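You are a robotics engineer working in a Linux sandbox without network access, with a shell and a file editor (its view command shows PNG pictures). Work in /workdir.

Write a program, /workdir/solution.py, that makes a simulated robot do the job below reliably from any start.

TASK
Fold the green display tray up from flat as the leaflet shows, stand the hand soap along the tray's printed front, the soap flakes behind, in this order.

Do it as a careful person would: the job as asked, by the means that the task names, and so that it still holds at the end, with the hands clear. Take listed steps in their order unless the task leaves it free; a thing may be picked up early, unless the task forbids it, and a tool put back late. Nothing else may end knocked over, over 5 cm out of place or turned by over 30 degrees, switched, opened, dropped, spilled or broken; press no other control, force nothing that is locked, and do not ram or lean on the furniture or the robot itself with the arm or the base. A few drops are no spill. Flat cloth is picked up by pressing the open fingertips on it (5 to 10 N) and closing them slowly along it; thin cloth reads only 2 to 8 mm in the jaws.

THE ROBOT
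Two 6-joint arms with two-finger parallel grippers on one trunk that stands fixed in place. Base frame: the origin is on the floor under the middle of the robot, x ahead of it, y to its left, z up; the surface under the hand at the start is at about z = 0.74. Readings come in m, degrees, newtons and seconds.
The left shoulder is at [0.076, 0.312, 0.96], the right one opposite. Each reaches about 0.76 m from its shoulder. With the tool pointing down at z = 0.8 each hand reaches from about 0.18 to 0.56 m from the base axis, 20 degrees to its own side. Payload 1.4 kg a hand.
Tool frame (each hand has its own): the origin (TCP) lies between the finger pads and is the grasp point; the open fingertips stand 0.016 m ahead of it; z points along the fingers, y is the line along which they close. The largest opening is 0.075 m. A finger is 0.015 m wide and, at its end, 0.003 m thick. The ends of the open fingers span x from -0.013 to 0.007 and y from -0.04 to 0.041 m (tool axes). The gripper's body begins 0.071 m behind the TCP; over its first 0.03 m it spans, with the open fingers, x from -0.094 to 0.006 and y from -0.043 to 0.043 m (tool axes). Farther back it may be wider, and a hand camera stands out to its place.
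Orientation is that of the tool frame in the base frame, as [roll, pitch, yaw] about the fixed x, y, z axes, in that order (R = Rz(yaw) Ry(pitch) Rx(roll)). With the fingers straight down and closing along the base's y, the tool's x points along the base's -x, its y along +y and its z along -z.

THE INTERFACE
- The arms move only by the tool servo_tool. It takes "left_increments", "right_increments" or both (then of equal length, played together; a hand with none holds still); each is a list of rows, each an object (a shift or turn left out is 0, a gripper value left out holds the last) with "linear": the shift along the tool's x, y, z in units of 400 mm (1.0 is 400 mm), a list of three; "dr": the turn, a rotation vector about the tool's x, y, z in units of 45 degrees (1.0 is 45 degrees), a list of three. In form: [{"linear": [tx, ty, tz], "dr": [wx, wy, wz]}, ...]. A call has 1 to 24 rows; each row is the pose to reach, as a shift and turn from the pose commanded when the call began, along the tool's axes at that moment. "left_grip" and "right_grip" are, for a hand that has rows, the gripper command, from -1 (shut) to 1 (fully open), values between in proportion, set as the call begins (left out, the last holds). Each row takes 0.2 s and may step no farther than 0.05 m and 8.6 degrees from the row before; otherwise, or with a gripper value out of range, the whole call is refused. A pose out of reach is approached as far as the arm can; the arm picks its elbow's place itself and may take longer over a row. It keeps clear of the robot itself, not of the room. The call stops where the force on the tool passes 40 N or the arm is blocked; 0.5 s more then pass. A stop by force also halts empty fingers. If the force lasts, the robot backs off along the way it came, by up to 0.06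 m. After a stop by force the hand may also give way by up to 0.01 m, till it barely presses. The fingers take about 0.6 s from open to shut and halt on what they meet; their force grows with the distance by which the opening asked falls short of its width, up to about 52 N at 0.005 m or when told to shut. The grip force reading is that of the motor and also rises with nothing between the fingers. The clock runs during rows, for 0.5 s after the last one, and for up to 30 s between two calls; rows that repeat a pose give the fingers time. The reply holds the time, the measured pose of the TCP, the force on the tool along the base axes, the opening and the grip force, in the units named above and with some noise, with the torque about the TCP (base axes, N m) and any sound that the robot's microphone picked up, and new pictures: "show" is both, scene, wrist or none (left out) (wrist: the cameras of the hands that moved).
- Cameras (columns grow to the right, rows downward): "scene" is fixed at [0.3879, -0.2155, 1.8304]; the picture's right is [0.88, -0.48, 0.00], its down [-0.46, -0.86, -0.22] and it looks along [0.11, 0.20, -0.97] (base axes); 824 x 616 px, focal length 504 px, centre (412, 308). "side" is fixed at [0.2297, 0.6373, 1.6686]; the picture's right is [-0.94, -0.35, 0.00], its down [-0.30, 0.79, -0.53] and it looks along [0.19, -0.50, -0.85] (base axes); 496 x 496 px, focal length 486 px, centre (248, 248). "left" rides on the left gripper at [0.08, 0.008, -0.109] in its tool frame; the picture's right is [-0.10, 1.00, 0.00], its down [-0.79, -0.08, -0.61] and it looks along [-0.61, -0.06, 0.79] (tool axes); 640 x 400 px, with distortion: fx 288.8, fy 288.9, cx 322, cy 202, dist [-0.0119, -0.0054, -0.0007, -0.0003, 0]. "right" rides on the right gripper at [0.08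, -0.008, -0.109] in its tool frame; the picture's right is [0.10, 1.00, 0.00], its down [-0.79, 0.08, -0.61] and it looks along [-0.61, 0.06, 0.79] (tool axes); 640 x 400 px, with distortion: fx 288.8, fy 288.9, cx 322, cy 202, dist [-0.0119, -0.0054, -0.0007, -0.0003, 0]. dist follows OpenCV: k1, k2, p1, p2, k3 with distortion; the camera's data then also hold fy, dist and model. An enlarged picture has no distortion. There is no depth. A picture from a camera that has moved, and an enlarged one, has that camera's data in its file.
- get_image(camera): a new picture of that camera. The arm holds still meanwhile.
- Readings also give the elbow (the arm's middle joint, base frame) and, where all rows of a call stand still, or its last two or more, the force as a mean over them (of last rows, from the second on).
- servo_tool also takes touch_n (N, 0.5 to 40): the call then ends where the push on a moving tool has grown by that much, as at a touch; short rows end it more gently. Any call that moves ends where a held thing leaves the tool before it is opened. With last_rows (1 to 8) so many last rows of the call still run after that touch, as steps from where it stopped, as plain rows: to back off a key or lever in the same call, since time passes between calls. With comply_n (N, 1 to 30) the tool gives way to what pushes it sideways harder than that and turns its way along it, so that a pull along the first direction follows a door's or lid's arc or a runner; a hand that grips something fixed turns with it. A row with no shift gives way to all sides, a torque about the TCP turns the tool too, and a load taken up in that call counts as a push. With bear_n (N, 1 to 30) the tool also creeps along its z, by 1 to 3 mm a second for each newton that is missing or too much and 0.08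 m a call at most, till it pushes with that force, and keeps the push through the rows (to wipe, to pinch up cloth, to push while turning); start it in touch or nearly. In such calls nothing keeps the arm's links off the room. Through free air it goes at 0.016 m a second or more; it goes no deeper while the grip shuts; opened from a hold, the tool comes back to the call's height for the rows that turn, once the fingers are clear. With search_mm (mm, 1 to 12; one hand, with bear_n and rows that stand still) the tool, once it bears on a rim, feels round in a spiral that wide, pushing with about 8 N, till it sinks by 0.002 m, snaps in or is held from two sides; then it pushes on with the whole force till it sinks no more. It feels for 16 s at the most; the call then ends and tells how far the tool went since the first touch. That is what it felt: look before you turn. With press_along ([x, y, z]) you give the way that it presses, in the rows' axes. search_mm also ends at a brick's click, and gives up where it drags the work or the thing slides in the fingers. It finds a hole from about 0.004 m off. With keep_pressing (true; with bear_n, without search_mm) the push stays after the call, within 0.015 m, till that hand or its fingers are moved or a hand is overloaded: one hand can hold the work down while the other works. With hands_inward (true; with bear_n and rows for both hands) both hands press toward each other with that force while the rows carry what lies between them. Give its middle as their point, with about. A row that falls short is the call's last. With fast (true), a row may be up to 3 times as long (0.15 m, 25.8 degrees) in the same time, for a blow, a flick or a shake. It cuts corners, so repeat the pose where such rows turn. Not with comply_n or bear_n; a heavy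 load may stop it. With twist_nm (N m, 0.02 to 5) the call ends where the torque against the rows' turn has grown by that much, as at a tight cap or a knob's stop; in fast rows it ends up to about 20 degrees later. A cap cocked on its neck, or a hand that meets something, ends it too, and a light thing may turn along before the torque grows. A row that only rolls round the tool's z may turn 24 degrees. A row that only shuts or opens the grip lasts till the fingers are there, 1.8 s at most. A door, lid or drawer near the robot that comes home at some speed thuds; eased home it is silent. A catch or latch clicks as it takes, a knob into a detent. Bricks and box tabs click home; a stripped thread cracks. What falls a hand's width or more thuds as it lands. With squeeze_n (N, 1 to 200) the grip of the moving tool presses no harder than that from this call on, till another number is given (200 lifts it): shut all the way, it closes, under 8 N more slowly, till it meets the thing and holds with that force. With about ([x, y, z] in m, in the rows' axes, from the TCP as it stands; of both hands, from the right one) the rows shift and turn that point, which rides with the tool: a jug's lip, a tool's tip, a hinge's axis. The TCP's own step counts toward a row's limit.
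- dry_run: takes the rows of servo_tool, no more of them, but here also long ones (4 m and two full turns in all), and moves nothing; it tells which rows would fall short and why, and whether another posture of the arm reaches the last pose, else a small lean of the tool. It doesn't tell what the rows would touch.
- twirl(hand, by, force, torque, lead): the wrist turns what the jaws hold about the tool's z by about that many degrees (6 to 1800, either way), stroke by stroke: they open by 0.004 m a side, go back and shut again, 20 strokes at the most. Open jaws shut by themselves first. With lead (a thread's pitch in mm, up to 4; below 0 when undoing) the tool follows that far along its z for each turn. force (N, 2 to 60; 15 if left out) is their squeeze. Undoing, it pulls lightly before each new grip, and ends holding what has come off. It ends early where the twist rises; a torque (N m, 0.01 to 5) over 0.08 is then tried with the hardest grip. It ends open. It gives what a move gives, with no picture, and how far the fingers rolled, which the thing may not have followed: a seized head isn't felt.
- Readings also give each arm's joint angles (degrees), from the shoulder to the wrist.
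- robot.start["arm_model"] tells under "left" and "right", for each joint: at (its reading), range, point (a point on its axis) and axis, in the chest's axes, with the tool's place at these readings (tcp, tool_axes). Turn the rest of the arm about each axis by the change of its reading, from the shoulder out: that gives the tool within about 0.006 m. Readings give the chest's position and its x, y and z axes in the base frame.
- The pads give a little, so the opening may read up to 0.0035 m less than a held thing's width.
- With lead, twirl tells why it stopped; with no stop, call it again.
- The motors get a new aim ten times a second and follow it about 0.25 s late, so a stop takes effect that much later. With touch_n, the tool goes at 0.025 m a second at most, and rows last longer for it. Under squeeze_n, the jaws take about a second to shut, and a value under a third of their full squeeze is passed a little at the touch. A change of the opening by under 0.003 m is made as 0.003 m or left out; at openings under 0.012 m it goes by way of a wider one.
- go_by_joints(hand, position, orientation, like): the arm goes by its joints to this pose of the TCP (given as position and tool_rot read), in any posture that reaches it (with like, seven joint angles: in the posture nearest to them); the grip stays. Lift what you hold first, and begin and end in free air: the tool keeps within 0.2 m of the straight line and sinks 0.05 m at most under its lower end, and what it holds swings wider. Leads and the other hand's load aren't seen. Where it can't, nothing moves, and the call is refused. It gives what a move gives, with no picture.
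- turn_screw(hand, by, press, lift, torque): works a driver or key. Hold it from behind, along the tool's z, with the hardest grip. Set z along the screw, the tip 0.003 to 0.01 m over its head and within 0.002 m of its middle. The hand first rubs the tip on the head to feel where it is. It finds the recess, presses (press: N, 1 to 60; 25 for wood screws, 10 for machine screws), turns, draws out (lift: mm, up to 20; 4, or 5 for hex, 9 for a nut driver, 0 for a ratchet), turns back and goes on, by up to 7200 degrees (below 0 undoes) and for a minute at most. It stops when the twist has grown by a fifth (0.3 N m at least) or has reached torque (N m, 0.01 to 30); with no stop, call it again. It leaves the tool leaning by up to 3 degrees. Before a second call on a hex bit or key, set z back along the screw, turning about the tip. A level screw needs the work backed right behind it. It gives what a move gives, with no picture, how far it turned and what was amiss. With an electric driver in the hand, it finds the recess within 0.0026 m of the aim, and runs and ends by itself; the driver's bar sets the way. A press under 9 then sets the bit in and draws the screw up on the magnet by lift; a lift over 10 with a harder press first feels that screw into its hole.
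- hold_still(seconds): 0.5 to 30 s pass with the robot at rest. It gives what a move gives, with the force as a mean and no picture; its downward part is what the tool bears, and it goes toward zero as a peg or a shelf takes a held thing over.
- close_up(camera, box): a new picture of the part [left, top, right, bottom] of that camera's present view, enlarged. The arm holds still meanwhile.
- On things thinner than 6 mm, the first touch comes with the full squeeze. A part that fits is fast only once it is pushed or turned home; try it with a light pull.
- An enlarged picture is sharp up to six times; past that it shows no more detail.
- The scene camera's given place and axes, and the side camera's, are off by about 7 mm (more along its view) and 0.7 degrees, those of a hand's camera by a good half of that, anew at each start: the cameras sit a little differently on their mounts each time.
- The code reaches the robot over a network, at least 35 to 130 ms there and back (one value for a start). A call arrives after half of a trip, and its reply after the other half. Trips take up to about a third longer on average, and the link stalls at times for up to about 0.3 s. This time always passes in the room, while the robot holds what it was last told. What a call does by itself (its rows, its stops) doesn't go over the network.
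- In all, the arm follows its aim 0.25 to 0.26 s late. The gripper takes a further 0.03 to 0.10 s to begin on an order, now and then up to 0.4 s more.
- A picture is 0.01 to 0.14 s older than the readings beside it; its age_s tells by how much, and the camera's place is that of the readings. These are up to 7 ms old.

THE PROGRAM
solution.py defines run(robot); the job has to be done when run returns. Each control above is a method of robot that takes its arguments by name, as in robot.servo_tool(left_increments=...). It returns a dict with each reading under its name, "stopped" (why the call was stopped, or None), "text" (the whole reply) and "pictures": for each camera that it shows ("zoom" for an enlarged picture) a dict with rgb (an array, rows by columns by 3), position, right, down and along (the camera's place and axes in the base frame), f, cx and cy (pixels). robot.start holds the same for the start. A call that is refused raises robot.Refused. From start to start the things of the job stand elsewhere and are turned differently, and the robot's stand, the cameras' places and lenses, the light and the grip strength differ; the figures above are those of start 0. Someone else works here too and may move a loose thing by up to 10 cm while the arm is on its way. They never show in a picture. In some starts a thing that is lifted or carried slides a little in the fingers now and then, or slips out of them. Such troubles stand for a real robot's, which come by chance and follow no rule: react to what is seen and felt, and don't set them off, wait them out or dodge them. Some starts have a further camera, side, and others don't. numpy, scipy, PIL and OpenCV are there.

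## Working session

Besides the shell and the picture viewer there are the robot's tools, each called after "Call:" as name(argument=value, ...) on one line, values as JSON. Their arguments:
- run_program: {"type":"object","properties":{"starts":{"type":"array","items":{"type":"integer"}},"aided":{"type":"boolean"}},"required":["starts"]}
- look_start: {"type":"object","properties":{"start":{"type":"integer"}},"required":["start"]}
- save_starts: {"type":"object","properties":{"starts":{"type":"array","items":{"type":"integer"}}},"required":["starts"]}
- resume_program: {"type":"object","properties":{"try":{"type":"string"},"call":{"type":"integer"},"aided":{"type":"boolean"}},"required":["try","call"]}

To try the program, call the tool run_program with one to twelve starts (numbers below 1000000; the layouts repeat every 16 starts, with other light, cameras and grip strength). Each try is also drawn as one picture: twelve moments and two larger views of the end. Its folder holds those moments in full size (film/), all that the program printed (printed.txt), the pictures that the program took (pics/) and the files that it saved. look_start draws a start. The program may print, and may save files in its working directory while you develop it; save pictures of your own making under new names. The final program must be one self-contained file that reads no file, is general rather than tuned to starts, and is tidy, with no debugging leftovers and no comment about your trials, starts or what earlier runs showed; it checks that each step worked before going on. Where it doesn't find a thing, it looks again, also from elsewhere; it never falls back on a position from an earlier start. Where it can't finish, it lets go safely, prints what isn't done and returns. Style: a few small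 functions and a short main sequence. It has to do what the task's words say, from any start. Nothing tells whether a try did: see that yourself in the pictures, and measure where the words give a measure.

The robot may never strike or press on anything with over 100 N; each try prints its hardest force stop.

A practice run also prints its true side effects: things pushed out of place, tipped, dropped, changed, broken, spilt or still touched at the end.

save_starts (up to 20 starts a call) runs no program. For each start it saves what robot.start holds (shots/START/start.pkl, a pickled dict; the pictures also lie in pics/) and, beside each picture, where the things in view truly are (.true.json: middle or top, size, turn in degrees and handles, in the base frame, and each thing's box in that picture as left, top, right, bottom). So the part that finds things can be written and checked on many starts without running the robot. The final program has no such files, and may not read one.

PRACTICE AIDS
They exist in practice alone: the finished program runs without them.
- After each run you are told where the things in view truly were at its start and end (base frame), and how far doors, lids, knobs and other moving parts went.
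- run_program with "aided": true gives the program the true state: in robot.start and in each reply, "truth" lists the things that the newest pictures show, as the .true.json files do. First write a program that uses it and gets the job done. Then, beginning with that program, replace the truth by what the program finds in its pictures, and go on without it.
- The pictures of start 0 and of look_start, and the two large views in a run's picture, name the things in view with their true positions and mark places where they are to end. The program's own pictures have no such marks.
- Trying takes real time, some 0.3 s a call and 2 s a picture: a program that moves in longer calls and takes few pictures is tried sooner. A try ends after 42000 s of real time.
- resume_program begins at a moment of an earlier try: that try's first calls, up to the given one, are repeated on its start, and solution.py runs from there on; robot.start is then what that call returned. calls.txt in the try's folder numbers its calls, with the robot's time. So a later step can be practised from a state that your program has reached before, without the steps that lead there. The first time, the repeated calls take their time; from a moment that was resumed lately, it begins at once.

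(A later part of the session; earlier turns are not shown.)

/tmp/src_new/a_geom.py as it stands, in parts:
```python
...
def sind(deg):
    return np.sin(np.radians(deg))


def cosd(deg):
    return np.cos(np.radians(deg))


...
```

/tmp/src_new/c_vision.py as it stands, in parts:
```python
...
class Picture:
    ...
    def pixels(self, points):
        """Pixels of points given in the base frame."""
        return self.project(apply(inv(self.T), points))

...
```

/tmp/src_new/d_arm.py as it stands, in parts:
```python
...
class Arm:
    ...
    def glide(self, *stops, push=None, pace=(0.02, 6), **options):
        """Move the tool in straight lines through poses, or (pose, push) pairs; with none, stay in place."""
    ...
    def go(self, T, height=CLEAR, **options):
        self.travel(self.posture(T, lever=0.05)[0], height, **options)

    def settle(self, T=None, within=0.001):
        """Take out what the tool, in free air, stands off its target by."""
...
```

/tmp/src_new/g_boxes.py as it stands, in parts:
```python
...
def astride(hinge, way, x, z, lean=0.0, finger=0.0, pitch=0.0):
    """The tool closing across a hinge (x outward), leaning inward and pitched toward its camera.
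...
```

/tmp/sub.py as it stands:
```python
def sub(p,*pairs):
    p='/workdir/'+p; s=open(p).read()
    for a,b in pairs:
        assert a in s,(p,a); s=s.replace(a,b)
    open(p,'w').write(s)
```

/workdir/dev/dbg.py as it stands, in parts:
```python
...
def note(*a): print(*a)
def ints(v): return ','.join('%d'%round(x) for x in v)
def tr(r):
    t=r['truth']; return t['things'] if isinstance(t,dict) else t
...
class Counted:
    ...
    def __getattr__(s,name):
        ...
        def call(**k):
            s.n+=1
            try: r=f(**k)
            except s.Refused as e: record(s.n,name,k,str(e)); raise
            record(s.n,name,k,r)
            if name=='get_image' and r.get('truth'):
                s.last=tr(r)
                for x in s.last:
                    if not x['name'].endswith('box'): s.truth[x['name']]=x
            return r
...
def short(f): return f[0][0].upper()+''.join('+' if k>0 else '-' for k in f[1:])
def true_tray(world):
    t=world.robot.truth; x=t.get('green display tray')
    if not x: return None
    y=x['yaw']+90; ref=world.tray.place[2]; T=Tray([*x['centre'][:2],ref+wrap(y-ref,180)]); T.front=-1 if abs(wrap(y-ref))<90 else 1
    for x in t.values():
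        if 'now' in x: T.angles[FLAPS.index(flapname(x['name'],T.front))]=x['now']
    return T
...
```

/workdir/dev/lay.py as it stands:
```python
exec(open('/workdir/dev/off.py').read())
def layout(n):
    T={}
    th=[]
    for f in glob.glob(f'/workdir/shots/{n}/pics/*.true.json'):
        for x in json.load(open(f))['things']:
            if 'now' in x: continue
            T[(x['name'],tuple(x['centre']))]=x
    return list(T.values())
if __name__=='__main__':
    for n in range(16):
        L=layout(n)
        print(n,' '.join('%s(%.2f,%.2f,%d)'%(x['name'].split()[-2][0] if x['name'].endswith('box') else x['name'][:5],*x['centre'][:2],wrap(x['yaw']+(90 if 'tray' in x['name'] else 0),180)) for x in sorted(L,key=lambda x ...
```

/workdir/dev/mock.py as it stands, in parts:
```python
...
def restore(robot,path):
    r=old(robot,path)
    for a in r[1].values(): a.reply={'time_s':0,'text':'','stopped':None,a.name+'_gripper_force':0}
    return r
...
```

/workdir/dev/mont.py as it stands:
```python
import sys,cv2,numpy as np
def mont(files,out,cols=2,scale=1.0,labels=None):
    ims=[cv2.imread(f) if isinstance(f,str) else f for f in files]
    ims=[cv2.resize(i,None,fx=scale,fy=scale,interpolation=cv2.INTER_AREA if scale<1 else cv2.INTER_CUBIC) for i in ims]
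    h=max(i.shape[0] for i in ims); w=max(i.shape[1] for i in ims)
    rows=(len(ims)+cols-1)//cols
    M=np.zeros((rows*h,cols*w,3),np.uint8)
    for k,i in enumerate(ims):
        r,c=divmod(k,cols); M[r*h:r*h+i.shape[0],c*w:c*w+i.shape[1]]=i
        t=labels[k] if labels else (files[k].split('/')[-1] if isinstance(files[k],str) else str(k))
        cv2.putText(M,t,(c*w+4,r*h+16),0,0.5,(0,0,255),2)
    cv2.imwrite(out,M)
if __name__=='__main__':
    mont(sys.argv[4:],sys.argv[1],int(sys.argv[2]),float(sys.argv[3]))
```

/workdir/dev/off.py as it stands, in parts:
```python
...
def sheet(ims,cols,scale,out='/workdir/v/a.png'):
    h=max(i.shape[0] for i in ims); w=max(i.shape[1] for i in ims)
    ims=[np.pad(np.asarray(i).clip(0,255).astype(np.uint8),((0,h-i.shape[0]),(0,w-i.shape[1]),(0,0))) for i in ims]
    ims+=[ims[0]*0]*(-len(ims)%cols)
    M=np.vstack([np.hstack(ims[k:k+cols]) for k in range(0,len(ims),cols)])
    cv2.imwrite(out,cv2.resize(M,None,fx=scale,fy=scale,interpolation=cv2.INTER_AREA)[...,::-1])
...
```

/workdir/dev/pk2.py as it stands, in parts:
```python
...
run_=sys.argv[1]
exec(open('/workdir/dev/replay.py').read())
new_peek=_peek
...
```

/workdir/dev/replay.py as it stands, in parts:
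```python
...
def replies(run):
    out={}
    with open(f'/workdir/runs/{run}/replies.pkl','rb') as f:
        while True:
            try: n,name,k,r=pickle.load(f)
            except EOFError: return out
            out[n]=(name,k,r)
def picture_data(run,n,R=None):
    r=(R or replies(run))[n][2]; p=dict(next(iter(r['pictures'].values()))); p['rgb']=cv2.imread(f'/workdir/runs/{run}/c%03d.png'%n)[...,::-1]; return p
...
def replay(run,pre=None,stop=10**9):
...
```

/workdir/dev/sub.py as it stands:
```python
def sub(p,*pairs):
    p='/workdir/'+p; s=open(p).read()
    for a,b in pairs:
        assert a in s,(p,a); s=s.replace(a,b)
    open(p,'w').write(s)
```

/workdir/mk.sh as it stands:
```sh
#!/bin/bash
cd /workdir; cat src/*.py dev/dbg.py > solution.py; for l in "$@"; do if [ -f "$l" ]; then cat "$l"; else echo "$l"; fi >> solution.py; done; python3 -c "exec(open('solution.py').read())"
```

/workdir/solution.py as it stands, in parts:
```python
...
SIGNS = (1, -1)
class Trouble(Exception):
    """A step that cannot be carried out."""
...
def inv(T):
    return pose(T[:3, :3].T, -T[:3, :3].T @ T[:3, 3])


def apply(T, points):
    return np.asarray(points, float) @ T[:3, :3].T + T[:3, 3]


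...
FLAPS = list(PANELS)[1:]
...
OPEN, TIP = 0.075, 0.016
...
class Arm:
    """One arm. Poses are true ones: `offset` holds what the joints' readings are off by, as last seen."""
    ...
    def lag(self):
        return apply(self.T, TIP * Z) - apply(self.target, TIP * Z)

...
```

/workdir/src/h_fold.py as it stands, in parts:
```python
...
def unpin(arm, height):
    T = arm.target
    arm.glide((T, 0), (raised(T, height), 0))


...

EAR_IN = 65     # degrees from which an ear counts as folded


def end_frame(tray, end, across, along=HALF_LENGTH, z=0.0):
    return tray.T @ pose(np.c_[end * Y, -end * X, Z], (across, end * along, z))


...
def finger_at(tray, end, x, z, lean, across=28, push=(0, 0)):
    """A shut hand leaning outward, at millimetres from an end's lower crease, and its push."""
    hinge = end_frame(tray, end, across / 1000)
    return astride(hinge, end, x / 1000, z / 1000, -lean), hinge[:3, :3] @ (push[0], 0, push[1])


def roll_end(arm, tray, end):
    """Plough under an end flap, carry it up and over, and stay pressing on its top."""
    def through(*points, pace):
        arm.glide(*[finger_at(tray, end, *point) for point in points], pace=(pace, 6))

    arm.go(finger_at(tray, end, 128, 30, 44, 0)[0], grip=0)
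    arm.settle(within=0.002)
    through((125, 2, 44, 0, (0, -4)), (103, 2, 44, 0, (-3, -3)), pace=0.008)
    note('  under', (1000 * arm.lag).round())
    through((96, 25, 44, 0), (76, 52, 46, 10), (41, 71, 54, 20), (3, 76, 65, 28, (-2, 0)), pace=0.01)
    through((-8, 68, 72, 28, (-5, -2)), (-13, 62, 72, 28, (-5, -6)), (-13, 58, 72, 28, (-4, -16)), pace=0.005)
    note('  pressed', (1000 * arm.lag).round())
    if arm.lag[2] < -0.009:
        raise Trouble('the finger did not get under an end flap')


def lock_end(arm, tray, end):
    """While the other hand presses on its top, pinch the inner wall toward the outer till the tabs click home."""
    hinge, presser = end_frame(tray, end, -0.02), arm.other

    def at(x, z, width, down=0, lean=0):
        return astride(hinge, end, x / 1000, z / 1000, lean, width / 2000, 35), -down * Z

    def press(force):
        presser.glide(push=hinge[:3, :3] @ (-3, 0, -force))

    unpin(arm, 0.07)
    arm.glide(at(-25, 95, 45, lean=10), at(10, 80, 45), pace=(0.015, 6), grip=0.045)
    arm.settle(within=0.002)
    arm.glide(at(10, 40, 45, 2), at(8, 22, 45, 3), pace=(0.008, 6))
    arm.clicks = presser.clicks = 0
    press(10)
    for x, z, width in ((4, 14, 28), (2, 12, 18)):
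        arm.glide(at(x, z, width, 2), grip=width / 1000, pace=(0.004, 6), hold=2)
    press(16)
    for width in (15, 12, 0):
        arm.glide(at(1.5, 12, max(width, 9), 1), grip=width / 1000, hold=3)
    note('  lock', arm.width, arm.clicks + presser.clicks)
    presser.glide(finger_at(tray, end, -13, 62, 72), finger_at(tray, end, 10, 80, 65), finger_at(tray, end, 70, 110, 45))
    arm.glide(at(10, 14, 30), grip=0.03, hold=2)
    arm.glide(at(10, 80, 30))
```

```bash
cd /workdir && python3 - <<'E'
exec(open('dev/sub.py').read())
sub('dev/dbg.py',("""            if name=='get_image' and r.get('truth'):
                s.last=tr(r)
""","""            if r.get('truth'):
                s.last=tr(r)
"""))
sub('src/h_fold.py',("""    if arm.lag[2] < -0.009:
        raise Trouble('the finger did not get under an end flap')
""",""))
E
cat > dev/tips.py <<'E'
# python3 dev/tips.py run pre a b : fingertips in the tray frame at each call, with the true angles
exec(open('/workdir/dev/replay.py').read())
run_,pre,a_,b_=sys.argv[1],*map(int,sys.argv[2:5])
_read=Arm.read
def read(self,reply):
    _read(self,reply)
    n=WORLD.robot.n
    if a_<=n<=b_:
        P=inv(WORLD.tray.T)@self.T; Q=inv(WORLD.tray.T)@self.target
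        f=lambda P,w:' '.join('['+ints(1000*apply(P,(0,s*w/2,TIP)))+']' for s in (SIGNS if w>0.001 else (1,)))
        T=true_tray(WORLD); s=''
        if T: s=ints((T.place-WORLD.tray.place)*(1000,1000,1))+' '+' '.join('%s%.0f'%(short(k),T[k]) for k in FLAPS if abs(T[k])>2 and k[0]!='ear')
        print('   ',n,self.name[0],f(P,self.width),'w %.1f'%(1000*self.width),'lag',ints(1000*self.lag),'F',ints(self.force),'g %.0f'%reply[self.name+'_gripper_force'],'|',s,(reply['stopped'] or '')[:50],*[l[:40] for l in reply['text'].splitlines() if 'heard' in l])
Arm.read=read
replay(run_,pre,b_)
E
python3 dev/tips.py 064_start9 422 432 456 2>&1 | tail -30; sed -n 1,200p runs/059_start9/solution.py | grep -n "def lock" ; grep -n "pressed" -A40 runs/059_start9/solution.py | tail -70
```

```text
== roll the left end over
    432 r [-20,-9,91] w 0.0 lag 0,1,1 F 1,0,3 g 34 | -3,4,0 W+82 W-82 O+46 T+41 I+28 
  pk 433 r 0.95 tip 1,0,1 T -1,-1,0
    434 r [-20,-9,20] w 0.0 lag 0,1,2 F 2,0,3 g 34 | -1,5,0 W+82 W-82 O+46 T+41 I+28 
    435 r [-19,-9,18] w 0.0 lag 1,1,0 F 1,0,2 g 34 | -1,5,0 W+82 W-82 O+46 T+41 I+28 
    436 r [-24,-13,-2] w 0.0 lag -4,-3,-5 F 1,1,18 g 34 | -1,5,0 W+82 W-82 O+45 T+41 I+28 
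    437 l [-2,234,30] w 0.0 lag -2,-2,0 F 1,0,1 g 39 | -1,5,0 W+82 W-82 O+45 T+41 I+28 
    438 l [-1,235,30] w 0.0 lag -1,-2,0 F -4,-3,2 g 39 | -1,5,0 W+82 W-82 O+45 T+41 I+28 
    439 l [1,237,32] w 0.0 lag 1,1,2 F -5,-2,2 g 39 | -1,5,0 W+82 W-82 O+45 T+41 I+28 
    440 l [-2,206,-2] w 0.0 lag -2,-5,-4 F 5,1,-3 g 39 | -1,5,0 W+82 W-82 O+45 T+41 I+28 
  under [-2. -5. -4.]
    441 l [29,109,79] w 0.0 lag 1,-3,3 F 0,1,3 g 39 | -1,5,0 W+82 W-82 O+59 T+44 I+28 
    442 l [24,89,50] w 0.0 lag -4,-7,-8 F 0,-1,17 g 38 | -1,5,0 W+82 W-82 O+67 T+61 I+52 
  pressed [-4. -7. -8.]
    443 r [-21,-10,74] w 0.0 lag -1,0,1 F -1,1,-3 g 34 | 0,5,0 W+82 W-82 O+69 T+61 I+52 
    444 r [-22,121,82] [-22,76,82] w 45.4 lag -2,3,2 F -4,-8,0 g 0 | -1,5,0 W+83 W-83 O+69 T+61 I+52 
    445 r [-21,118,81] [-21,73,81] w 45.4 lag -1,0,1 F -1,-3,2 g 0 | -1,5,0 W+83 W-83 O+69 T+61 I+52 
    446 r [-23,118,55] [-23,73,56] w 44.8 lag -3,2,34 F -6,-1,20 g 0 | 0,5,0 W+84 W-84 O+65 T+68 I+47 
    447 l [24,90,50] w 0.0 lag -4,-5,-8 F 3,1,10 g 39 | 0,5,0 W+84 W-84 O+64 T+68 I+48 
    448 r [-21,119,55] [-21,90,55] w 28.5 lag -1,6,41 F -11,-10,20 g 3 | -1,5,0 W+86 W-86 O+62 T+65 I+52 
    449 r [-20,116,55] [-20,97,55] w 19.2 lag 0,5,43 F -10,-9,20 g 4 | -1,5,0 W+86 W-86 O+62 T+65 I+53 
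    450 l [24,92,48] w 0.0 lag -4,-3,-10 F -1,1,16 g 38 | -1,5,0 W+86 W-86 O+62 T+65 I+53 
    451 r [-19,116,55] [-19,101,55] w 15.4 lag 1,6,43 F -9,-9,18 g 1 | -1,5,0 W+86 W-86 O+62 T+65 I+53 
    452 r [-19,115,55] [-19,103,55] w 12.5 lag 2,5,43 F -9,-8,17 g 1 | -1,5,0 W+86 W-86 O+62 T+65 I+53 
    453 r [-17,112,55] w 0.0 lag 4,6,43 F -9,-8,16 g 39 | -1,5,0 W+86 W-86 O+61 T+65 I+53 
  lock 0.0 0
    454 l [28,179,111] w 0.0 lag 0,0,1 F -2,0,-3 g 39 | -17,-75,-6 W+84 W-82 O+43 T+41 I+28 
    455 r [-19,116,11] [-19,86,11] w 30.1 lag 1,-2,-3 F 3,8,-3 g 0 | -16,-79,-6 W+84 W-82 O+43 T+41 I+28 
    456 r [-18,118,81] [-18,88,81] w 30.1 lag 2,-1,1 F 0,-1,-3 g 0 | -16,-79,-6 W+84 W-82 O+43 T+41 I+28 
stop 457
899:    a.glide(at(-8,68,72,(-5,-2)),at(-13,62,72,(-5,-6)),at(-13,58,72,(-4,-16)),pace=(0.005,6),hold=2); sa('pressed')
900:    checkpoint(robot,'pressed',arms,tray)
901-    b.glide((b.target,0),(raised(b.target,0.07),0),bt(-25,95,45,lean=10),bt(10,80,45),pace=(0.015,6),grip=0.045); b.settle(within=0.002); sb('above')
902-    b.glide(bt(10,40,45,(0,-2)),bt(8,22,45,(0,-3)),pace=(0.008,6)); sb('down')
903-    a.glide(push=H0(hinge(0),(-3,-10)))
904-    b.glide(bt(4,14,28,(0,-2)),grip=0.028,pace=(0.004,6),hold=2); sb('28')
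905-    b.glide(bt(2,12,18,(0,-2)),grip=0.018,pace=(0.004,6),hold=2); sb('18')
906-    a.glide(push=H0(hinge(0),(-3,-16)))
907-    for w in (15,12,0):
908-        b.glide(bt(1.5,12,max(w,9),(0,-1)),grip=w/1000,hold=3); sb('%d'%w)
909-    a.glide(at(-13,62,72),at(0,90,60)); sa('free')
910-    b.glide(bt(10,14,30),grip=0.03,hold=2); b.glide(bt(10,80,30)); sb('free')
911-    home(a); home(b); cheat(robot,tray,'',('scene','side')); checkpoint(robot,'locked',arms,tray)
912-def H0(H,p): return H[:3,:3]@(p[0],0,p[1])
```

```bash
cd /workdir && python3 - <<'E'
exec(open('dev/sub.py').read())
s=open('src/h_fold.py').read()
a=s.index('def roll_end'); 
new='''def roll_end(arm, tray, end):
    """Plough under an end flap, carry it up and over, and stay pressing on its top."""
    def through(*points, pace):
        arm.glide(*[finger_at(tray, end, *point) for point in points], pace=(pace, 6))

    arm.go(finger_at(tray, end, 128, 30, 44, 0)[0], grip=0)
    arm.settle(within=0.002)
    if tray['top', end] + tray['inner', end] < CURLED:
        through((125, 2, 44, 0, (0, -4)), (103, 2, 44, 0, (-3, -3)), pace=0.008)
        through((96, 25, 44, 0), (76, 52, 46, 10), (41, 71, 54, 20), (3, 76, 65, 28, (-2, 0)), pace=0.01)
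        through((-8, 68, 72, 28, (-5, -2)), (-13, 62, 72, 28, (-5, -6)), pace=0.005)
    else:
        through((90, 8, 44, 0), (48, 8, 44, 0), (42, 24, 46, 10), (26, 41, 55, 20), (2, 46, 68, 28, (-3, 0)), pace=0.01)
        through((1, 54, 72, 28, (-3, 0)), (-5, 59, 72, 28, (-5, -3)), (-11, 59, 72, 28, (-6, -8)), pace=0.005)
    through((-13, 58, 72, 28, (-4, -16)), pace=0.005)


def lock_end(arm, tray, end):
    """While the other hand presses on its top, pinch the inner wall toward the outer till the tabs click home."""
    hinge, presser = end_frame(tray, end, -0.02), arm.other

    def at(x, z, width, down=0, lean=0):
        return astride(hinge, end, x / 1000, z / 1000, lean, width / 2000, 35), -down * Z

    def press(force):
        presser.glide(push=hinge[:3, :3] @ (-3, 0, -force))

    unpin(arm, 0.07)
    arm.glide(at(-20, 95, 52, lean=10), at(18, 80, 52), pace=(0.015, 6), grip=0.052)
    arm.settle(within=0.002)
    arm.glide(at(18, 40, 52, 2), at(12, 22, 52, 3), pace=(0.008, 6))
    if arm.lag[2] > 0.012:
        raise Trouble('the fingers did not get round an end')
    arm.clicks = presser.clicks = 0
    press(10)
    for x, z, width in ((4, 14, 28), (2, 12, 18)):
        arm.glide(at(x, z, width, 2), grip=width / 1000, pace=(0.004, 6), hold=2)
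    press(16)
    for width in (15, 12, 0):
        arm.glide(at(1.5, 12, max(width, 9), 1), grip=width / 1000, hold=3)
    note('  lock', arm.width, arm.clicks + presser.clicks)
    presser.glide(finger_at(tray, end, -13, 62, 72), finger_at(tray, end, 10, 80, 65), finger_at(tray, end, 70, 110, 45))
    arm.glide(at(10, 14, 30), grip=0.03, hold=2)
    arm.glide(at(10, 80, 30))
'''
s=s[:a]+new
s=s.replace("EAR_IN = 65     # degrees from which an ear counts as folded\n","EAR_IN = 65     # degrees from which an ear counts as folded\nCURLED = 50     # degrees in its two upper creases from which an end flap counts as rolled once\n")
open('src/h_fold.py','w').write(s)
E
./mk.sh "RESUME='064_start9/pre395'" "TRIES=4"
```

```text
(no output)
```

Call:
resume_program(try="064_start9", call=395, aided=true)

```text
start 9: the program ran to its end; ended at 1318 s after 169 calls; force stops 0; side effects: none; picture: runs/065_start9/film.png
truly, at the start (base frame, m): green display tray middle [0.363, 0.035, 0.741], turned -83.0 degrees; hand soap box middle [0.301, 0.449, 0.78], turned 45.0 degrees; hand soap box middle [0.436, 0.372, 0.78], turned 161.0 degrees; hand soap box middle [0.543, 0.295, 0.78], turned -22.0 degrees; soap flakes box middle [0.421, -0.271, 0.802], turned 110.0 degrees; soap flakes box middle [0.526, -0.168, 0.802], turned -174.0 degrees; green display tray right inner wall middle [0.386, -0.158, 0.741], turned to 0.0 degrees (shut 90.0, open 0.0); green display tray left inner wall middle [0.341, 0.227, 0.741], turned to 0.0 degrees (shut 90.0, open 0.0); green display tray right wall top middle [0.383, -0.129, 0.741], turned to 0.0 degrees (shut 90.0, open 0.0); green display tray right front ear middle [0.293, -0.107, 0.741], turned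 to 0.0 degrees (shut 90.0, open 0.0); green display tray left wall top middle [0.344, 0.198, 0.741], turned to 0.0 degrees (shut 90.0, open 0.0); green display tray right outer wall middle [0.379, -0.1, 0.741], turned to 0.0 degrees (shut 90.0, open 0.0); green display tray left outer wall middle [0.348, 0.169, 0.741], turned to 0.0 degrees (shut 90.0, open 0.0)
truly, at the end (base frame, m): green display tray middle [0.381, -0.004, 0.742], turned -90.0 degrees; hand soap box middle [0.303, 0.519, 0.78], turned 42.0 degrees; hand soap box middle [0.44, 0.523, 0.78], turned -149.0 degrees; hand soap box middle [0.371, 0.619, 0.78], turned 47.0 degrees; soap flakes box middle [0.424, -0.522, 0.802], turned -33.0 degrees; soap flakes box middle [0.27, -0.52, 0.802], turned 132.0 degrees; green display tray left inner wall middle [0.381, 0.112, 0.805], turned to 48.3 degrees (shut 90.0, open 0.0); green display tray left wall top middle [0.38, 0.135, 0.788], turned to 44.8 degrees (shut 90.0, open 0.0); green display tray left front ear middle [0.342, 0.103, 0.771], turned to 87.0 degrees (shut 90.0, open 0.0); green display tray left outer wall middle [0.381, 0.12, 0.763], turned to 54.7 degrees (shut 90.0, open 0.0); green display tray right front ear middle [0.343, -0.11, 0.771], turned to 86.0 degrees (shut 90.0, open 0.0); green display tray right inner wall middle [0.381, -0.198, 0.742], turned to 0.6 degrees (shut 90.0, open 0.0); green display tray right wall top middle [0.381, -0.168, 0.742], turned to 0.6 degrees (shut 90.0, open 0.0); green display tray left back ear middle [0.419, 0.103, 0.77], turned to 87.7 degrees (shut 90.0, open 0.0); green display tray right back ear middle [0.419, -0.11, 0.77], turned to 86.1 degrees (shut 90.0, open 0.0); green display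 tray right outer wall middle [0.381, -0.139, 0.742], turned to -0.0 degrees (shut 90.0, open 0.0)
truly, parts that move: green display tray right inner wall turns from 90 (shut) to 0 (open) degrees: 0 at the start, 0 to 0.7 on the way, 0.6 at the end; green display tray left inner wall turns from 90 (shut) to 0 (open) degrees: 0 at the start, 0 to 110.3 on the way, 48.3 at the end; green display tray right wall top turns from 90 (shut) to 0 (open) degrees: 0 at the start, 0 to 0.8 on the way, 0.6 at the end; green display tray right front ear turns from 90 (shut) to 0 (open) degrees: 0 at the start, -1.2 to 172 on the way, 86 at the end; green display tray left wall top turns from 90 (shut) to 0 (open) degrees: 0 at the start, 0 to 78.4 on the way, 44.8 at the end; green display tray right outer wall turns from 90 (shut) to 0 (open) degrees: 0 at the start, -0.6 to 1.4 on the way, -0 at the end; green display tray left outer wall turns from 90 (shut) to 0 (open) degrees: 0 at the start, -0.1 to 94.7 on the way, 54.7 at the end; green display tray left back ear turns from 90 (shut) to 0 (open) degrees: 87.6 at the start, 86.9 to 136 on the way, 87.7 at the end
[395] 184s 0.385,-0.001,1 err 3,-6,-0.4 W+81/82 W-82/82 E++87/88 E-+87/87 I+13/17 E+-94/87 E--87/87
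== roll the left end over
  pk 407 r 0.95 tip 2,-1,1 T -2,2,0
STOP stopped in row 5 (right hand): the held thing left the tool; the commanded pose is now the measured one
STOP stopped in row 3 (right hand): the held thing left the tool; the commanded pose is now the measured one
  lock 0.0086 0
[434] 294s 0.384,0.004,1 err 2,-7,-0.1 W+83/83 W-82/82 E++87/88 E-+87/87 O+51/51 T+42/45 I+58/64 E+-94/87 E--87/86
== roll the left end over
  pk 445 r 0.96 tip 1,0,1 T -1,2,0
  lock 0.0198 0
[470] 376s 0.384,-0.016,-3 err 1,-6,-0.2 W+82/83 W-68/66 E++88/87 E-+87/68 O+47/48 T+25/35 I+49/37 E+-94/86 E--87/86
== raise the near wall
  pk 480 r 0.96 tip 0,-1,0 T 0,1,0
  tracked [0.75]
[489] 414s 0.380,-0.006,-29 err 2,-6,0.2 W+82/83 W-65/82 E++88/87 E-+87/87 O+45/45 T+25/35 I+49/37 E+-94/86 E--87/86
== raise the near wall
  pk 499 r 0.91 tip 1,-1,2 T 7,-2,0
  tracked [0.86 0.86 0.84]
[511] 491s 0.374,-0.007,-30 err 2,-6,-0.1 W+85/82 W-84/82 E++88/87 E-+87/87 O+44/45 T+25/35 I+49/37 E+-93/86 E--87/86
== roll the left end over
  pk 521 r 0.94 tip 0,-1,0 T -1,1,0
[528] 528s 0.382,0.000,0 err 2,-7,0.0 W+82/82 W-82/82 E++88/87 E-+87/87 O+44/45 T+25/35 I+49/37 E+-93/86 E--87/86
== roll the left end over
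  pk 539 r 0.98 tip 1,-1,0 T -2,2,0
Trouble: the fingers did not get round an end
[558] 607s 0.383,-0.011,-0 err 2,-7,-0.3 W+82/82 W-81/81 E++87/88 E-+87/87 O+53/55 T+47/45 I+48/48 E+-93/86 E--87/86
```

```bash
cd /workdir && python3 dev/tips.py 065_start9 395 412 434 2>&1 | cut -c1-210 | tail -28;  python3 dev/tips.py 065_start9 434 452 470 2>&1 | cut -c1-210| tail -22; python3 dev/tips.py 065_start9 528 546 558 2>&1 | cut -c1-210| tail -12
```

```text
    413 l [-2,210,-3] w 0.0 lag -2,-2,-5 F 3,4,-2 g 39 | -1,5,1 W+82 W-82 I+18 
    414 l [31,110,81] w 0.0 lag 3,-2,5 F 0,2,4 g 38 | -1,5,1 W+82 W-82 O+78 T+8 I+28 
    415 l [27,89,65] w 0.0 lag -1,-6,3 F 0,2,8 g 39 | -1,5,1 W+82 W-82 O+90 T+18 I+43 
    416 l [26,90,48] w 0.0 lag -2,-5,-10 F 2,1,16 g 38 | -1,5,1 W+82 W-82 O+86 T+77 I+32 
    417 r [-21,-10,73] w 0.0 lag -1,0,0 F 0,0,-4 g 34 | -1,5,1 W+82 W-82 O+86 T+78 I+31 
    418 r [-22,127,82] [-22,75,81] w 52.2 lag -2,1,2 F -4,-9,1 g 0 | -1,5,1 W+82 W-82 O+86 T+78 I+30 
    419 r [-20,125,81] [-20,73,81] w 52.2 lag 0,-2,1 F -4,-8,0 g 0 | -1,5,1 W+82 W-82 O+86 T+78 I+30 
    420 r [-26,110,12] [-26,61,13] w 48.3 lag -6,-9,-10 F -1,0,2 g 17 | 0,4,1 W+82 W-82 O+87 T+76 I+59 
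    421 l [27,90,49] w 0.0 lag -1,-5,-9 F 1,-2,10 g 39 | 0,4,1 W+83 W-83 O+87 T+78 I+52 
    422 r [-29,106,6] [-29,78,7] w 28.2 lag -9,-7,-8 F 1,-1,1 g 2 | 0,1,2 W+83 W-82 O+88 T+69 I+91 stopped in row 5 (right hand): the held thing left
STOP stopped in row 5 (right hand): the held thing left the tool; the commanded pose is now the measured one
    422 l [25,88,53] w 0.0 lag -2,-8,-5 F -1,-1,1 g 39 | 0,1,2 W+83 W-82 O+88 T+69 I+91 stopped in row 5 (right hand): the held thing left
    423 l [26,89,51] w 0.0 lag -2,-6,-7 F 2,-4,4 g 38 | 0,1,2 W+83 W-82 O+88 T+69 I+90 
    424 r [-28,106,7] [-27,77,7] w 28.2 lag -8,-7,-7 F -2,-4,-2 g 2 | 0,2,2 W+83 W-82 O+88 T+70 I+90 
    425 r [-29,106,6] [-29,87,6] w 18.6 lag -9,-5,-6 F -3,-8,4 g 2 | 0,2,3 W+83 W-83 O+89 T+71 I+99 
    426 l [25,90,50] w 0.0 lag -3,-5,-8 F 3,-3,11 g 38 | 0,2,3 W+83 W-83 O+89 T+71 I+99 
    427 r [-29,106,7] [-28,91,7] w 15.0 lag -8,-4,-5 F 0,1,1 g 7 | 0,2,3 W+83 W-83 O+89 T+71 I+102 stopped in row 3 (right hand): the held thing left
STOP stopped in row 3 (right hand): the held thing left the tool; the commanded pose is now the measured one
    427 l [25,89,53] w 0.0 lag -3,-6,-5 F -1,-2,1 g 39 | 0,2,3 W+83 W-83 O+89 T+71 I+102 stopped in row 3 (right hand): the held thing left
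    428 l [25,90,50] w 0.0 lag -3,-5,-8 F 4,-2,11 g 38 | 0,2,3 W+83 W-83 O+89 T+71 I+103 
    429 r [-27,105,7] [-27,91,8] w 14.7 lag -7,-4,-4 F 3,7,-1 g 6 | -1,2,3 W+83 W-83 O+89 T+71 I+103 
    430 r [-28,105,6] [-28,91,6] w 14.1 lag -8,-6,-6 F -2,-4,3 g 13 | -1,2,3 W+83 W-83 O+89 T+71 I+103 
    431 r [-29,105,6] [-29,97,6] w 8.6 lag -9,-4,-6 F -4,-9,3 g 50 | -1,2,3 W+83 W-83 O+90 T+70 I+110 
  lock 0.0086 0
    432 l [28,178,110] w 0.0 lag 0,0,0 F -1,-1,-3 g 38 | -1,3,2 W+83 W-83 O+90 T+70 I+110 
    433 r [-24,115,8] [-24,87,9] w 28.2 lag -4,-3,-6 F 2,9,-2 g 1 | -1,11,1 W+83 W-83 O+88 T+62 I+97 
    434 r [-22,118,78] [-22,89,78] w 28.5 lag -2,0,-2 F -1,0,-4 g 1 | 0,17,0 W+83 W-83 O+88 T+60 I+98 
stop 435
  pk 445 r 0.96 tip 1,0,1 T -1,2,0
    452 l [-3,237,29] w 0.0 lag -3,0,-1 F -5,-3,2 g 39 | -1,5,0 W+83 W-82 O+51 T+45 I+64 
    453 l [0,237,30] w 0.0 lag 0,1,0 F -5,-3,2 g 39 | -1,5,0 W+83 W-82 O+51 T+45 I+64 
    454 l [29,109,43] w 0.0 lag 1,-1,-3 F -5,2,3 g 39 | -1,5,0 W+83 W-82 O+90 T+45 I+64 
    455 l [25,108,20] w 0.0 lag -3,10,-39 F 4,8,-2 g 39 | -1,5,0 W+83 W-82 O+92 T+44 I+64 
    456 l [19,111,-4] w 0.0 lag -9,16,-62 F -1,3,7 g 39 | -1,5,0 W+83 W-82 O+52 T+44 I+64 
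    457 r [-18,-9,76] w 0.0 lag 2,1,3 F -1,-1,-4 g 39 | -1,5,0 W+83 W-82 O+52 T+44 I+64 
    458 r [-21,129,83] [-21,78,82] w 51.8 lag -1,3,3 F -4,-9,0 g 0 | -1,5,0 W+83 W-82 O+52 T+44 I+64 
    459 r [-20,126,81] [-20,74,81] w 51.8 lag 0,0,1 F -1,1,2 g 0 | -1,5,0 W+83 W-82 O+52 T+44 I+64 
    460 r [-29,111,8] [-28,59,10] w 51.8 lag -8,-9,-13 F -1,0,3 g 0 | -29,-38,-9 W+83 W-81 O+41 T+45 I+64 
    461 l [18,106,2] w 0.0 lag -10,11,-56 F 0,1,1 g 38 | -29,-38,-9 W+83 W-81 O+41 T+45 I+64 
    462 r [-22,110,15] [-22,81,15] w 29.8 lag -2,-3,1 F -5,-7,6 g 16 | -2,-31,-1 W+83 W-71 O+51 T+39 I+40 
    463 r [-22,110,20] [-22,86,21] w 24.0 lag -2,-4,8 F -4,-7,9 g 37 | 0,-29,-1 W+83 W-62 O+55 T+36 I+31 
    464 l [18,109,-4] w 0.0 lag -10,13,-62 F 0,1,5 g 38 | 1,-29,-1 W+83 W-62 O+55 T+36 I+30 
    465 r [-22,108,22] [-21,86,22] w 21.8 lag -1,-6,10 F -4,-6,8 g 41 | 1,-29,-1 W+83 W-59 O+56 T+36 I+27 
    466 r [-22,108,23] [-22,87,24] w 20.8 lag -2,-7,11 F -4,-5,10 g 46 | 1,-29,-1 W+83 W-58 O+57 T+35 I+25 
    467 r [-23,107,24] [-22,88,25] w 19.8 lag -2,-8,12 F -4,-8,9 g 41 | 1,-28,-1 W+83 W-57 O+57 T+34 I+24 
  lock 0.0198 0
    468 l [29,179,111] w 0.0 lag 1,1,1 F 0,-2,-3 g 39 | 10,-23,-1 W+83 W-50 O+64 T+26 I+15 
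    469 r [-19,114,14] [-19,84,14] w 30.4 lag 1,-4,0 F 3,8,-2 g 0 | 8,-22,0 W+83 W-65 O+51 T+35 I+37 
    470 r [-17,117,83] [-17,88,83] w 29.4 lag 3,-1,3 F 0,1,-2 g 0 | -2,-16,-3 W+83 W-66 O+50 T+31 I+31 
stop 471
    549 l [25,103,47] w 0.0 lag -3,8,-11 F 1,7,15 g 39 | -1,5,0 W+82 W-81 O+94 T+41 I+37 
    550 r [-18,-8,77] w 0.0 lag 2,2,4 F 0,-1,-4 g 39 | -1,5,0 W+82 W-81 O+95 T+41 I+37 
    551 r [-20,130,83] [-20,78,82] w 51.8 lag 0,3,2 F -3,-7,1 g 0 | -1,4,0 W+82 W-81 O+95 T+41 I+38 
    552 r [-18,126,81] [-18,74,81] w 51.8 lag 2,-1,1 F 0,-1,2 g 0 | -1,4,0 W+82 W-81 O+95 T+41 I+38 
    553 r [-21,126,79] [-21,74,80] w 51.8 lag -1,-1,0 F 0,-1,3 g 0 | -1,4,1 W+82 W-81 O+95 T+41 I+38 
    554 r [-22,122,52] [-21,70,53] w 52.2 lag -2,2,30 F -5,3,20 g 1 | -1,4,0 W+82 W-81 O+95 T+47 I+51 
Trouble: the fingers did not get round an end
    555 r [-24,138,58] [-21,66,59] w 72.0 lag -1,5,6 F -2,-3,-2 g 0 | -1,4,1 W+82 W-81 O+94 T+48 I+50 
    556 r [-49,141,97] [-46,69,97] w 72.0 lag -1,4,7 F 3,6,0 g 0 | -1,4,1 W+82 W-81 O+94 T+48 I+50 
    557 l [25,107,50] [26,101,69] w 19.5 lag 0,1,13 F 0,0,6 g 0 | 0,3,1 W+82 W-81 O+90 T+45 I+48 
    558 l [23,146,82] [24,140,101] w 19.8 lag -2,0,-4 F 2,0,-3 g 0 | 0,-6,0 W+82 W-81 O+55 T+45 I+48 
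stop 559
```

```bash
cd /workdir && cat > dev/tab.py <<'E'
exec(open('/workdir/dev/replay.py').read())
R=replies(sys.argv[1]); side=sys.argv[4] if len(sys.argv)>4 else 'left'
e=lambda a:np.array([cosd(a),sind(a)])
for n in range(int(sys.argv[2]),int(sys.argv[3])+1):
    if n not in R or isinstance(R[n][2],str) or 'time_s' not in R[n][2]: continue
    r=R[n][2]; t={x['name'][19:]:x for x in tr(r)}
    try: O,T,I=[t[side+' '+k]['now'] for k in('outer wall','wall top','inner wall')]
    except KeyError: continue
    tip=52.9*e(O)+6.8*e(O+T)+50.3*e(O+T+I)+(0,1.5)
    print(n,O,T,I,'edge',tip.round(1),'w %.1f %.1f'%(1000*r['left_grip_width'],1000*r['right_grip_width']),ints(r['left_contact_force']),ints(r['right_contact_force']),*[l[:40] for l in r['text'].splitlines() if 'heard' in l])
if len(sys.argv)>5: print(*tr(r),sep='\n')
E
python3 dev/tab.py 065_start9 420 434 left 1 | cut -c1-400; python3 dev/mont.py v/a.png 2 1 runs/059_start9/pics/{410,415,419}_left.png runs/059_start9/pics/423_right.png
```

```text
420 87.2 75.9 59.0 edge [-41.2  22.6] w 0.0 48.3 1,2,18 -1,0,2
421 87.0 77.9 51.7 edge [-44.2  26.1] w 0.0 51.5 1,-2,10 -2,-3,2
422 88.5 68.6 90.9 edge [-23.7  10.4] w 0.0 28.2 -1,-1,1 1,-1,1
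423 88.4 69.2 90.4 edge [-23.7  10.3] w 0.0 28.2 2,-4,4 0,0,0
424 88.4 69.7 89.9 edge [-23.7  10.3] w 0.0 28.2 3,-2,5 -2,-4,-2
425 89.0 70.7 99.3 edge [-15.1   7.4] w 0.0 18.6 2,-2,5 -3,-8,4
426 89.0 71.0 99.0 edge [-15.1   7.3] w 0.0 18.6 3,-3,11 -4,-8,4
427 89.3 71.3 102.4 edge [-11.9   6.7] w 0.0 15.0 -1,-2,1 0,1,1
428 89.4 71.1 102.8 edge [-11.7   6.7] w 0.0 14.7 4,-2,11 0,1,0
429 89.4 71.1 102.8 edge [-11.7   6.7] w 0.0 14.7 5,-2,11 3,7,-1
430 89.4 70.9 103.3 edge [-11.5   6.7] w 0.0 14.1 4,-2,12 -2,-4,3
431 89.9 69.8 110.2 edge [-6.4  6.5] w 0.0 8.6 4,-1,12 -4,-9,3
432 90.0 69.8 110.3 edge [-6.3  6.4] w 0.0 8.6 -1,-1,-3 -4,-8,3
433 88.4 61.8 97.4 edge [-23.6  11.3] w 0.0 28.2 -2,0,-3 2,9,-2
434 88.4 60.4 98.1 edge [-24.1  11.6] w 0.0 28.5 -1,-1,-2 -1,0,-4
{'name': 'green display tray', 'centre': [0.383, 0.017, 0.787], 'size': [0.216, 0.123, 0.003], 'yaw': -90.0, 'tilt': 12, 'foot_top_z': [0.761, 0.813]}
{'name': 'hand soap box', 'centre': [0.303, 0.519, 0.78], 'size': [0.062, 0.052, 0.08], 'yaw': 42.0, 'tilt': 0, 'foot_top_z': [0.74, 0.82]}
{'name': 'hand soap box', 'centre': [0.44, 0.523, 0.78], 'size': [0.062, 0.052, 0.08], 'yaw': -149.0, 'tilt': 0, 'foot_top_z': [0.74, 0.82]}
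{'name': 'hand soap box', 'centre': [0.371, 0.619, 0.78], 'size': [0.062, 0.052, 0.08], 'yaw': 47.0, 'tilt': 0, 'foot_top_z': [0.74, 0.82]}
{'name': 'soap flakes box', 'centre': [0.424, -0.522, 0.802], 'size': [0.094, 0.056, 0.125], 'yaw': -33.0, 'tilt': 0, 'foot_top_z': [0.74, 0.865]}
{'name': 'soap flakes box', 'centre': [0.27, -0.52, 0.802], 'size': [0.094, 0.056, 0.125], 'yaw': 132.0, 'tilt': 0, 'foot_top_z': [0.74, 0.865]}
{'name': 'green display tray left front ear', 'centre': [0.345, 0.113, 0.838], 'handles': [[0.368, 0.114, 0.836]], 'moves': 'turns', 'axis': [0.07, 0.2, -0.98], 'pivot': [0.318, 0.113, 0.838], 'now': 89.3, 'shut_open': [90.0, 0.0]}
{'name': 'green display tray left outer wall', 'centre': [0.383, 0.118, 0.835], 'moves': 'turns', 'axis': [1.0, 0.02, -0.05], 'pivot': [0.382, 0.123, 0.809], 'now': 88.4, 'shut_open': [90.0, 0.0]}
{'name': 'green display tray left inner wall', 'centre': [0.383, 0.102, 0.838], 'handles': [[0.383, 0.098, 0.82]], 'moves': 'turns', 'axis': [1.0, 0.02, -0.05], 'pivot': [0.384, 0.107, 0.863], 'now': 98.1, 'shut_open': [90.0, 0.0]}
{'name': 'green display tray left wall top', 'centre': [0.384, 0.11, 0.862], 'moves': 'turns', 'axis': [1.0, 0.02, -0.05], 'pivot': [0.384, 0.113, 0.861], 'now': 60.4, 'shut_open': [90.0, 0.0]}
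{'name': 'green display tray left back ear', 'centre': [0.42, 0.115, 0.834], 'handles': [[0.398, 0.115, 0.834]], 'moves': 'turns', 'axis': [0.17, -0.2, 0.97], 'pivot': [0.448, 0.115, 0.832], 'now': 89.3, 'shut_open': [90.0, 0.0]}
{'name': 'green display tray front wall', 'centre': [0.319, 0.01, 0.816], 'moves': 'turns', 'axis': [-0.01, 0.98, 0.2], 'pivot': [0.321, 0.015, 0.79], 'now': 82.9, 'shut_open': [90.0, 0.0]}
{'name': 'green display tray back wall', 'centre': [0.448, 0.012, 0.81], 'moves': 'turns', 'axis': [0.01, -0.98, -0.2], 'pivot': [0.444, 0.018, 0.784], 'now': 83.3, 'shut_open': [90.0, 0.0]}
{'name': 'green display tray right front ear', 'centre': [0.347, -0.094, 0.795], 'handles': [[0.37, -0.095, 0.793]], 'moves': 'turns', 'axis': [-0.07, -0.2, 0.98], 'pivot': [0.32, -0.093, 0.796], 'now': 86.5, 'shut_open': [90.0, 0.0]}
{'name': 'green display tray right back ear', 'centre': [0.422, -0.093, 0.792], 'handles': [[0.4, -0.094, 0.791]], 'moves': 'turns', 'axis': [-0.17, 0.2, -0.97], 'pivot': [0.449, -0.09, 0.79], 'now': 86.7, 'shut_open': [90.0, 0.0]}
{'name': 'green display tray right outer wall', 'centre': [0.384, -0.116, 0.76], 'moves': 'turns', 'axis': [-1.0, -0.02, 0.05], 'pivot': [0.383, -0.09, 0.765], 'now': 0.2, 'shut_open': [90.0, 0.0]}
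```

View /workdir/v/a.png

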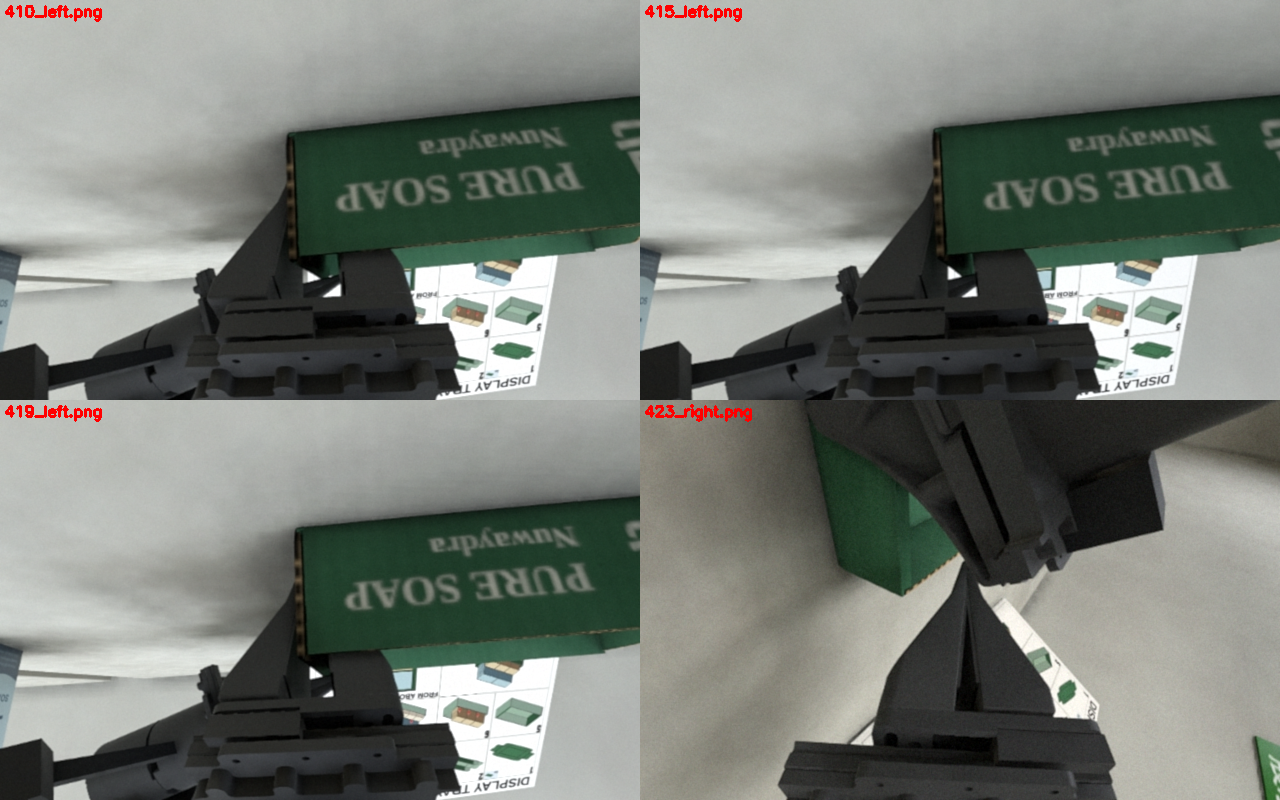

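```bash
cd /workdir && cat dev/top2.py; ls v; ls runs/062_start9/c0*.png | tr '\n' ' '
```

```text
exec(open('/workdir/dev/lay.py').read().split("if __name__")[0])
ims=[]; r=0.004
for s in range(16):
    st=pickle.load(open(f'shots/{s}/start.pkl','rb'))
    xs=np.arange(0.9,0.0,-r); ys=np.arange(0.85,-0.85,-r)
    P=np.stack(np.broadcast_arrays(xs[:,None],ys[None,:],0.74),-1)
    im=np.zeros(P.shape,np.uint8)
    for c in ('left','right','side','scene'):
        if c not in st['pictures']: continue
        p=Picture(st['pictures'][c]); px=p.pixels(P).astype('f4')
        w=cv2.remap(np.asarray(st['pictures'][c]['rgb']),px[...,0],px[...,1],cv2.INTER_LINEAR)
        ok=(w.max(2)>55)|(im.max(2)==0)
        im[ok]=w[ok]
    px=lambda p:(int((0.85-p[1])/r),int((0.9-p[0])/r))
    for x in layout(s):
        a=np.radians(x['yaw']); R=np.array([[np.cos(a),-np.sin(a)],[np.sin(a),np.cos(a)]])
        q=np.array([[1,1],[1,-1],[-1,-1],[-1,1]])*np.array(x['size'][:2])/2@R.T+x['centre'][:2]
        cv2.polylines(im,[np.array([px(p) for p in q])],True,(255,0,0),1)
    for y in(.3,-.3): cv2.circle(im,px((.06,y)),int(.5/r),(0,0,255),1)
    q=np.array([[1,1],[1,-1],[-1,-1],[-1,1]])*[.114,.222]+[.38,0]
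    cv2.polylines(im,[np.array([px(p) for p in q])],True,(255,255,0),1)
    cv2.putText(im,str(s),(5,25),0,0.9,(255,0,255),2)
    ims.append(im)
sheet(ims,4,1.0)
a.png
b.png
top16.png
runs/062_start9/c007.png runs/062_start9/c010.png runs/062_start9/c012.png runs/062_start9/c014.png runs/062_start9/c017.png runs/062_start9/c019.png runs/062_start9/c021.png runs/062_start9/c023.png runs/062_start9/c025.png runs/062_start9/c027.png runs/062_start9/c029.png runs/062_start9/c031.png runs/062_start9/c033.png runs/062_start9/c035.png runs/062_start9/c037.png runs/062_start9/c040.png runs/062_start9/c041.png runs/062_start9/c042.png runs/062_start9/c047.png runs/062_start9/c054.png runs/062_start9/c061.png runs/062_start9/c070.png runs/062_start9/c076.png runs/062_start9/c084.png runs/062_start9/c091.png runs/062_start9/c099.png 
```

```bash
cd /workdir && cat > /tmp/o.py <<'E'
exec(open('/workdir/dev/replay.py').read())
R=replies('062_start9'); P={}
_pic=Arm.picture
def picture(self,data=None):
    p=_pic(self,data); P[WORLD.robot.n]=p; return p
Arm.picture=picture
w=replay('062_start9',None,38)
ims=[]
for n,e in ((23,1),(25,1),(31,-1),(33,-1)):
    p=P[n]; r=0.0002
    G=np.stack(np.broadcast_arrays(np.arange(-0.07,0.07,r)[None,:],e*np.arange(0.235,0.09,-r)[:,None],0.003),-1)
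    px=p.pixels(apply(w.tray.T,G)).astype('f4')
    im=cv2.remap(np.ascontiguousarray(picture_data('062_start9',n,R)['rgb']),px[...,0],px[...,1],cv2.INTER_CUBIC)
    for y in (0.2184,0.2224,0.0992,0.1037): im[int((0.235-y)/r),::8]=(255,0,0)
    ims.append(im)
sheet(ims,2,0.8)
E
python3 /tmp/o.py | tail -3
```

```text
  box flakes [ 0.4203 -0.2762] 0.84 False
edge 0.195 s[0.55 0.29] s[0.44 0.37] s[0.31 0.44] f[ 0.53 -0.17] f[ 0.42 -0.28]
stop 39
```

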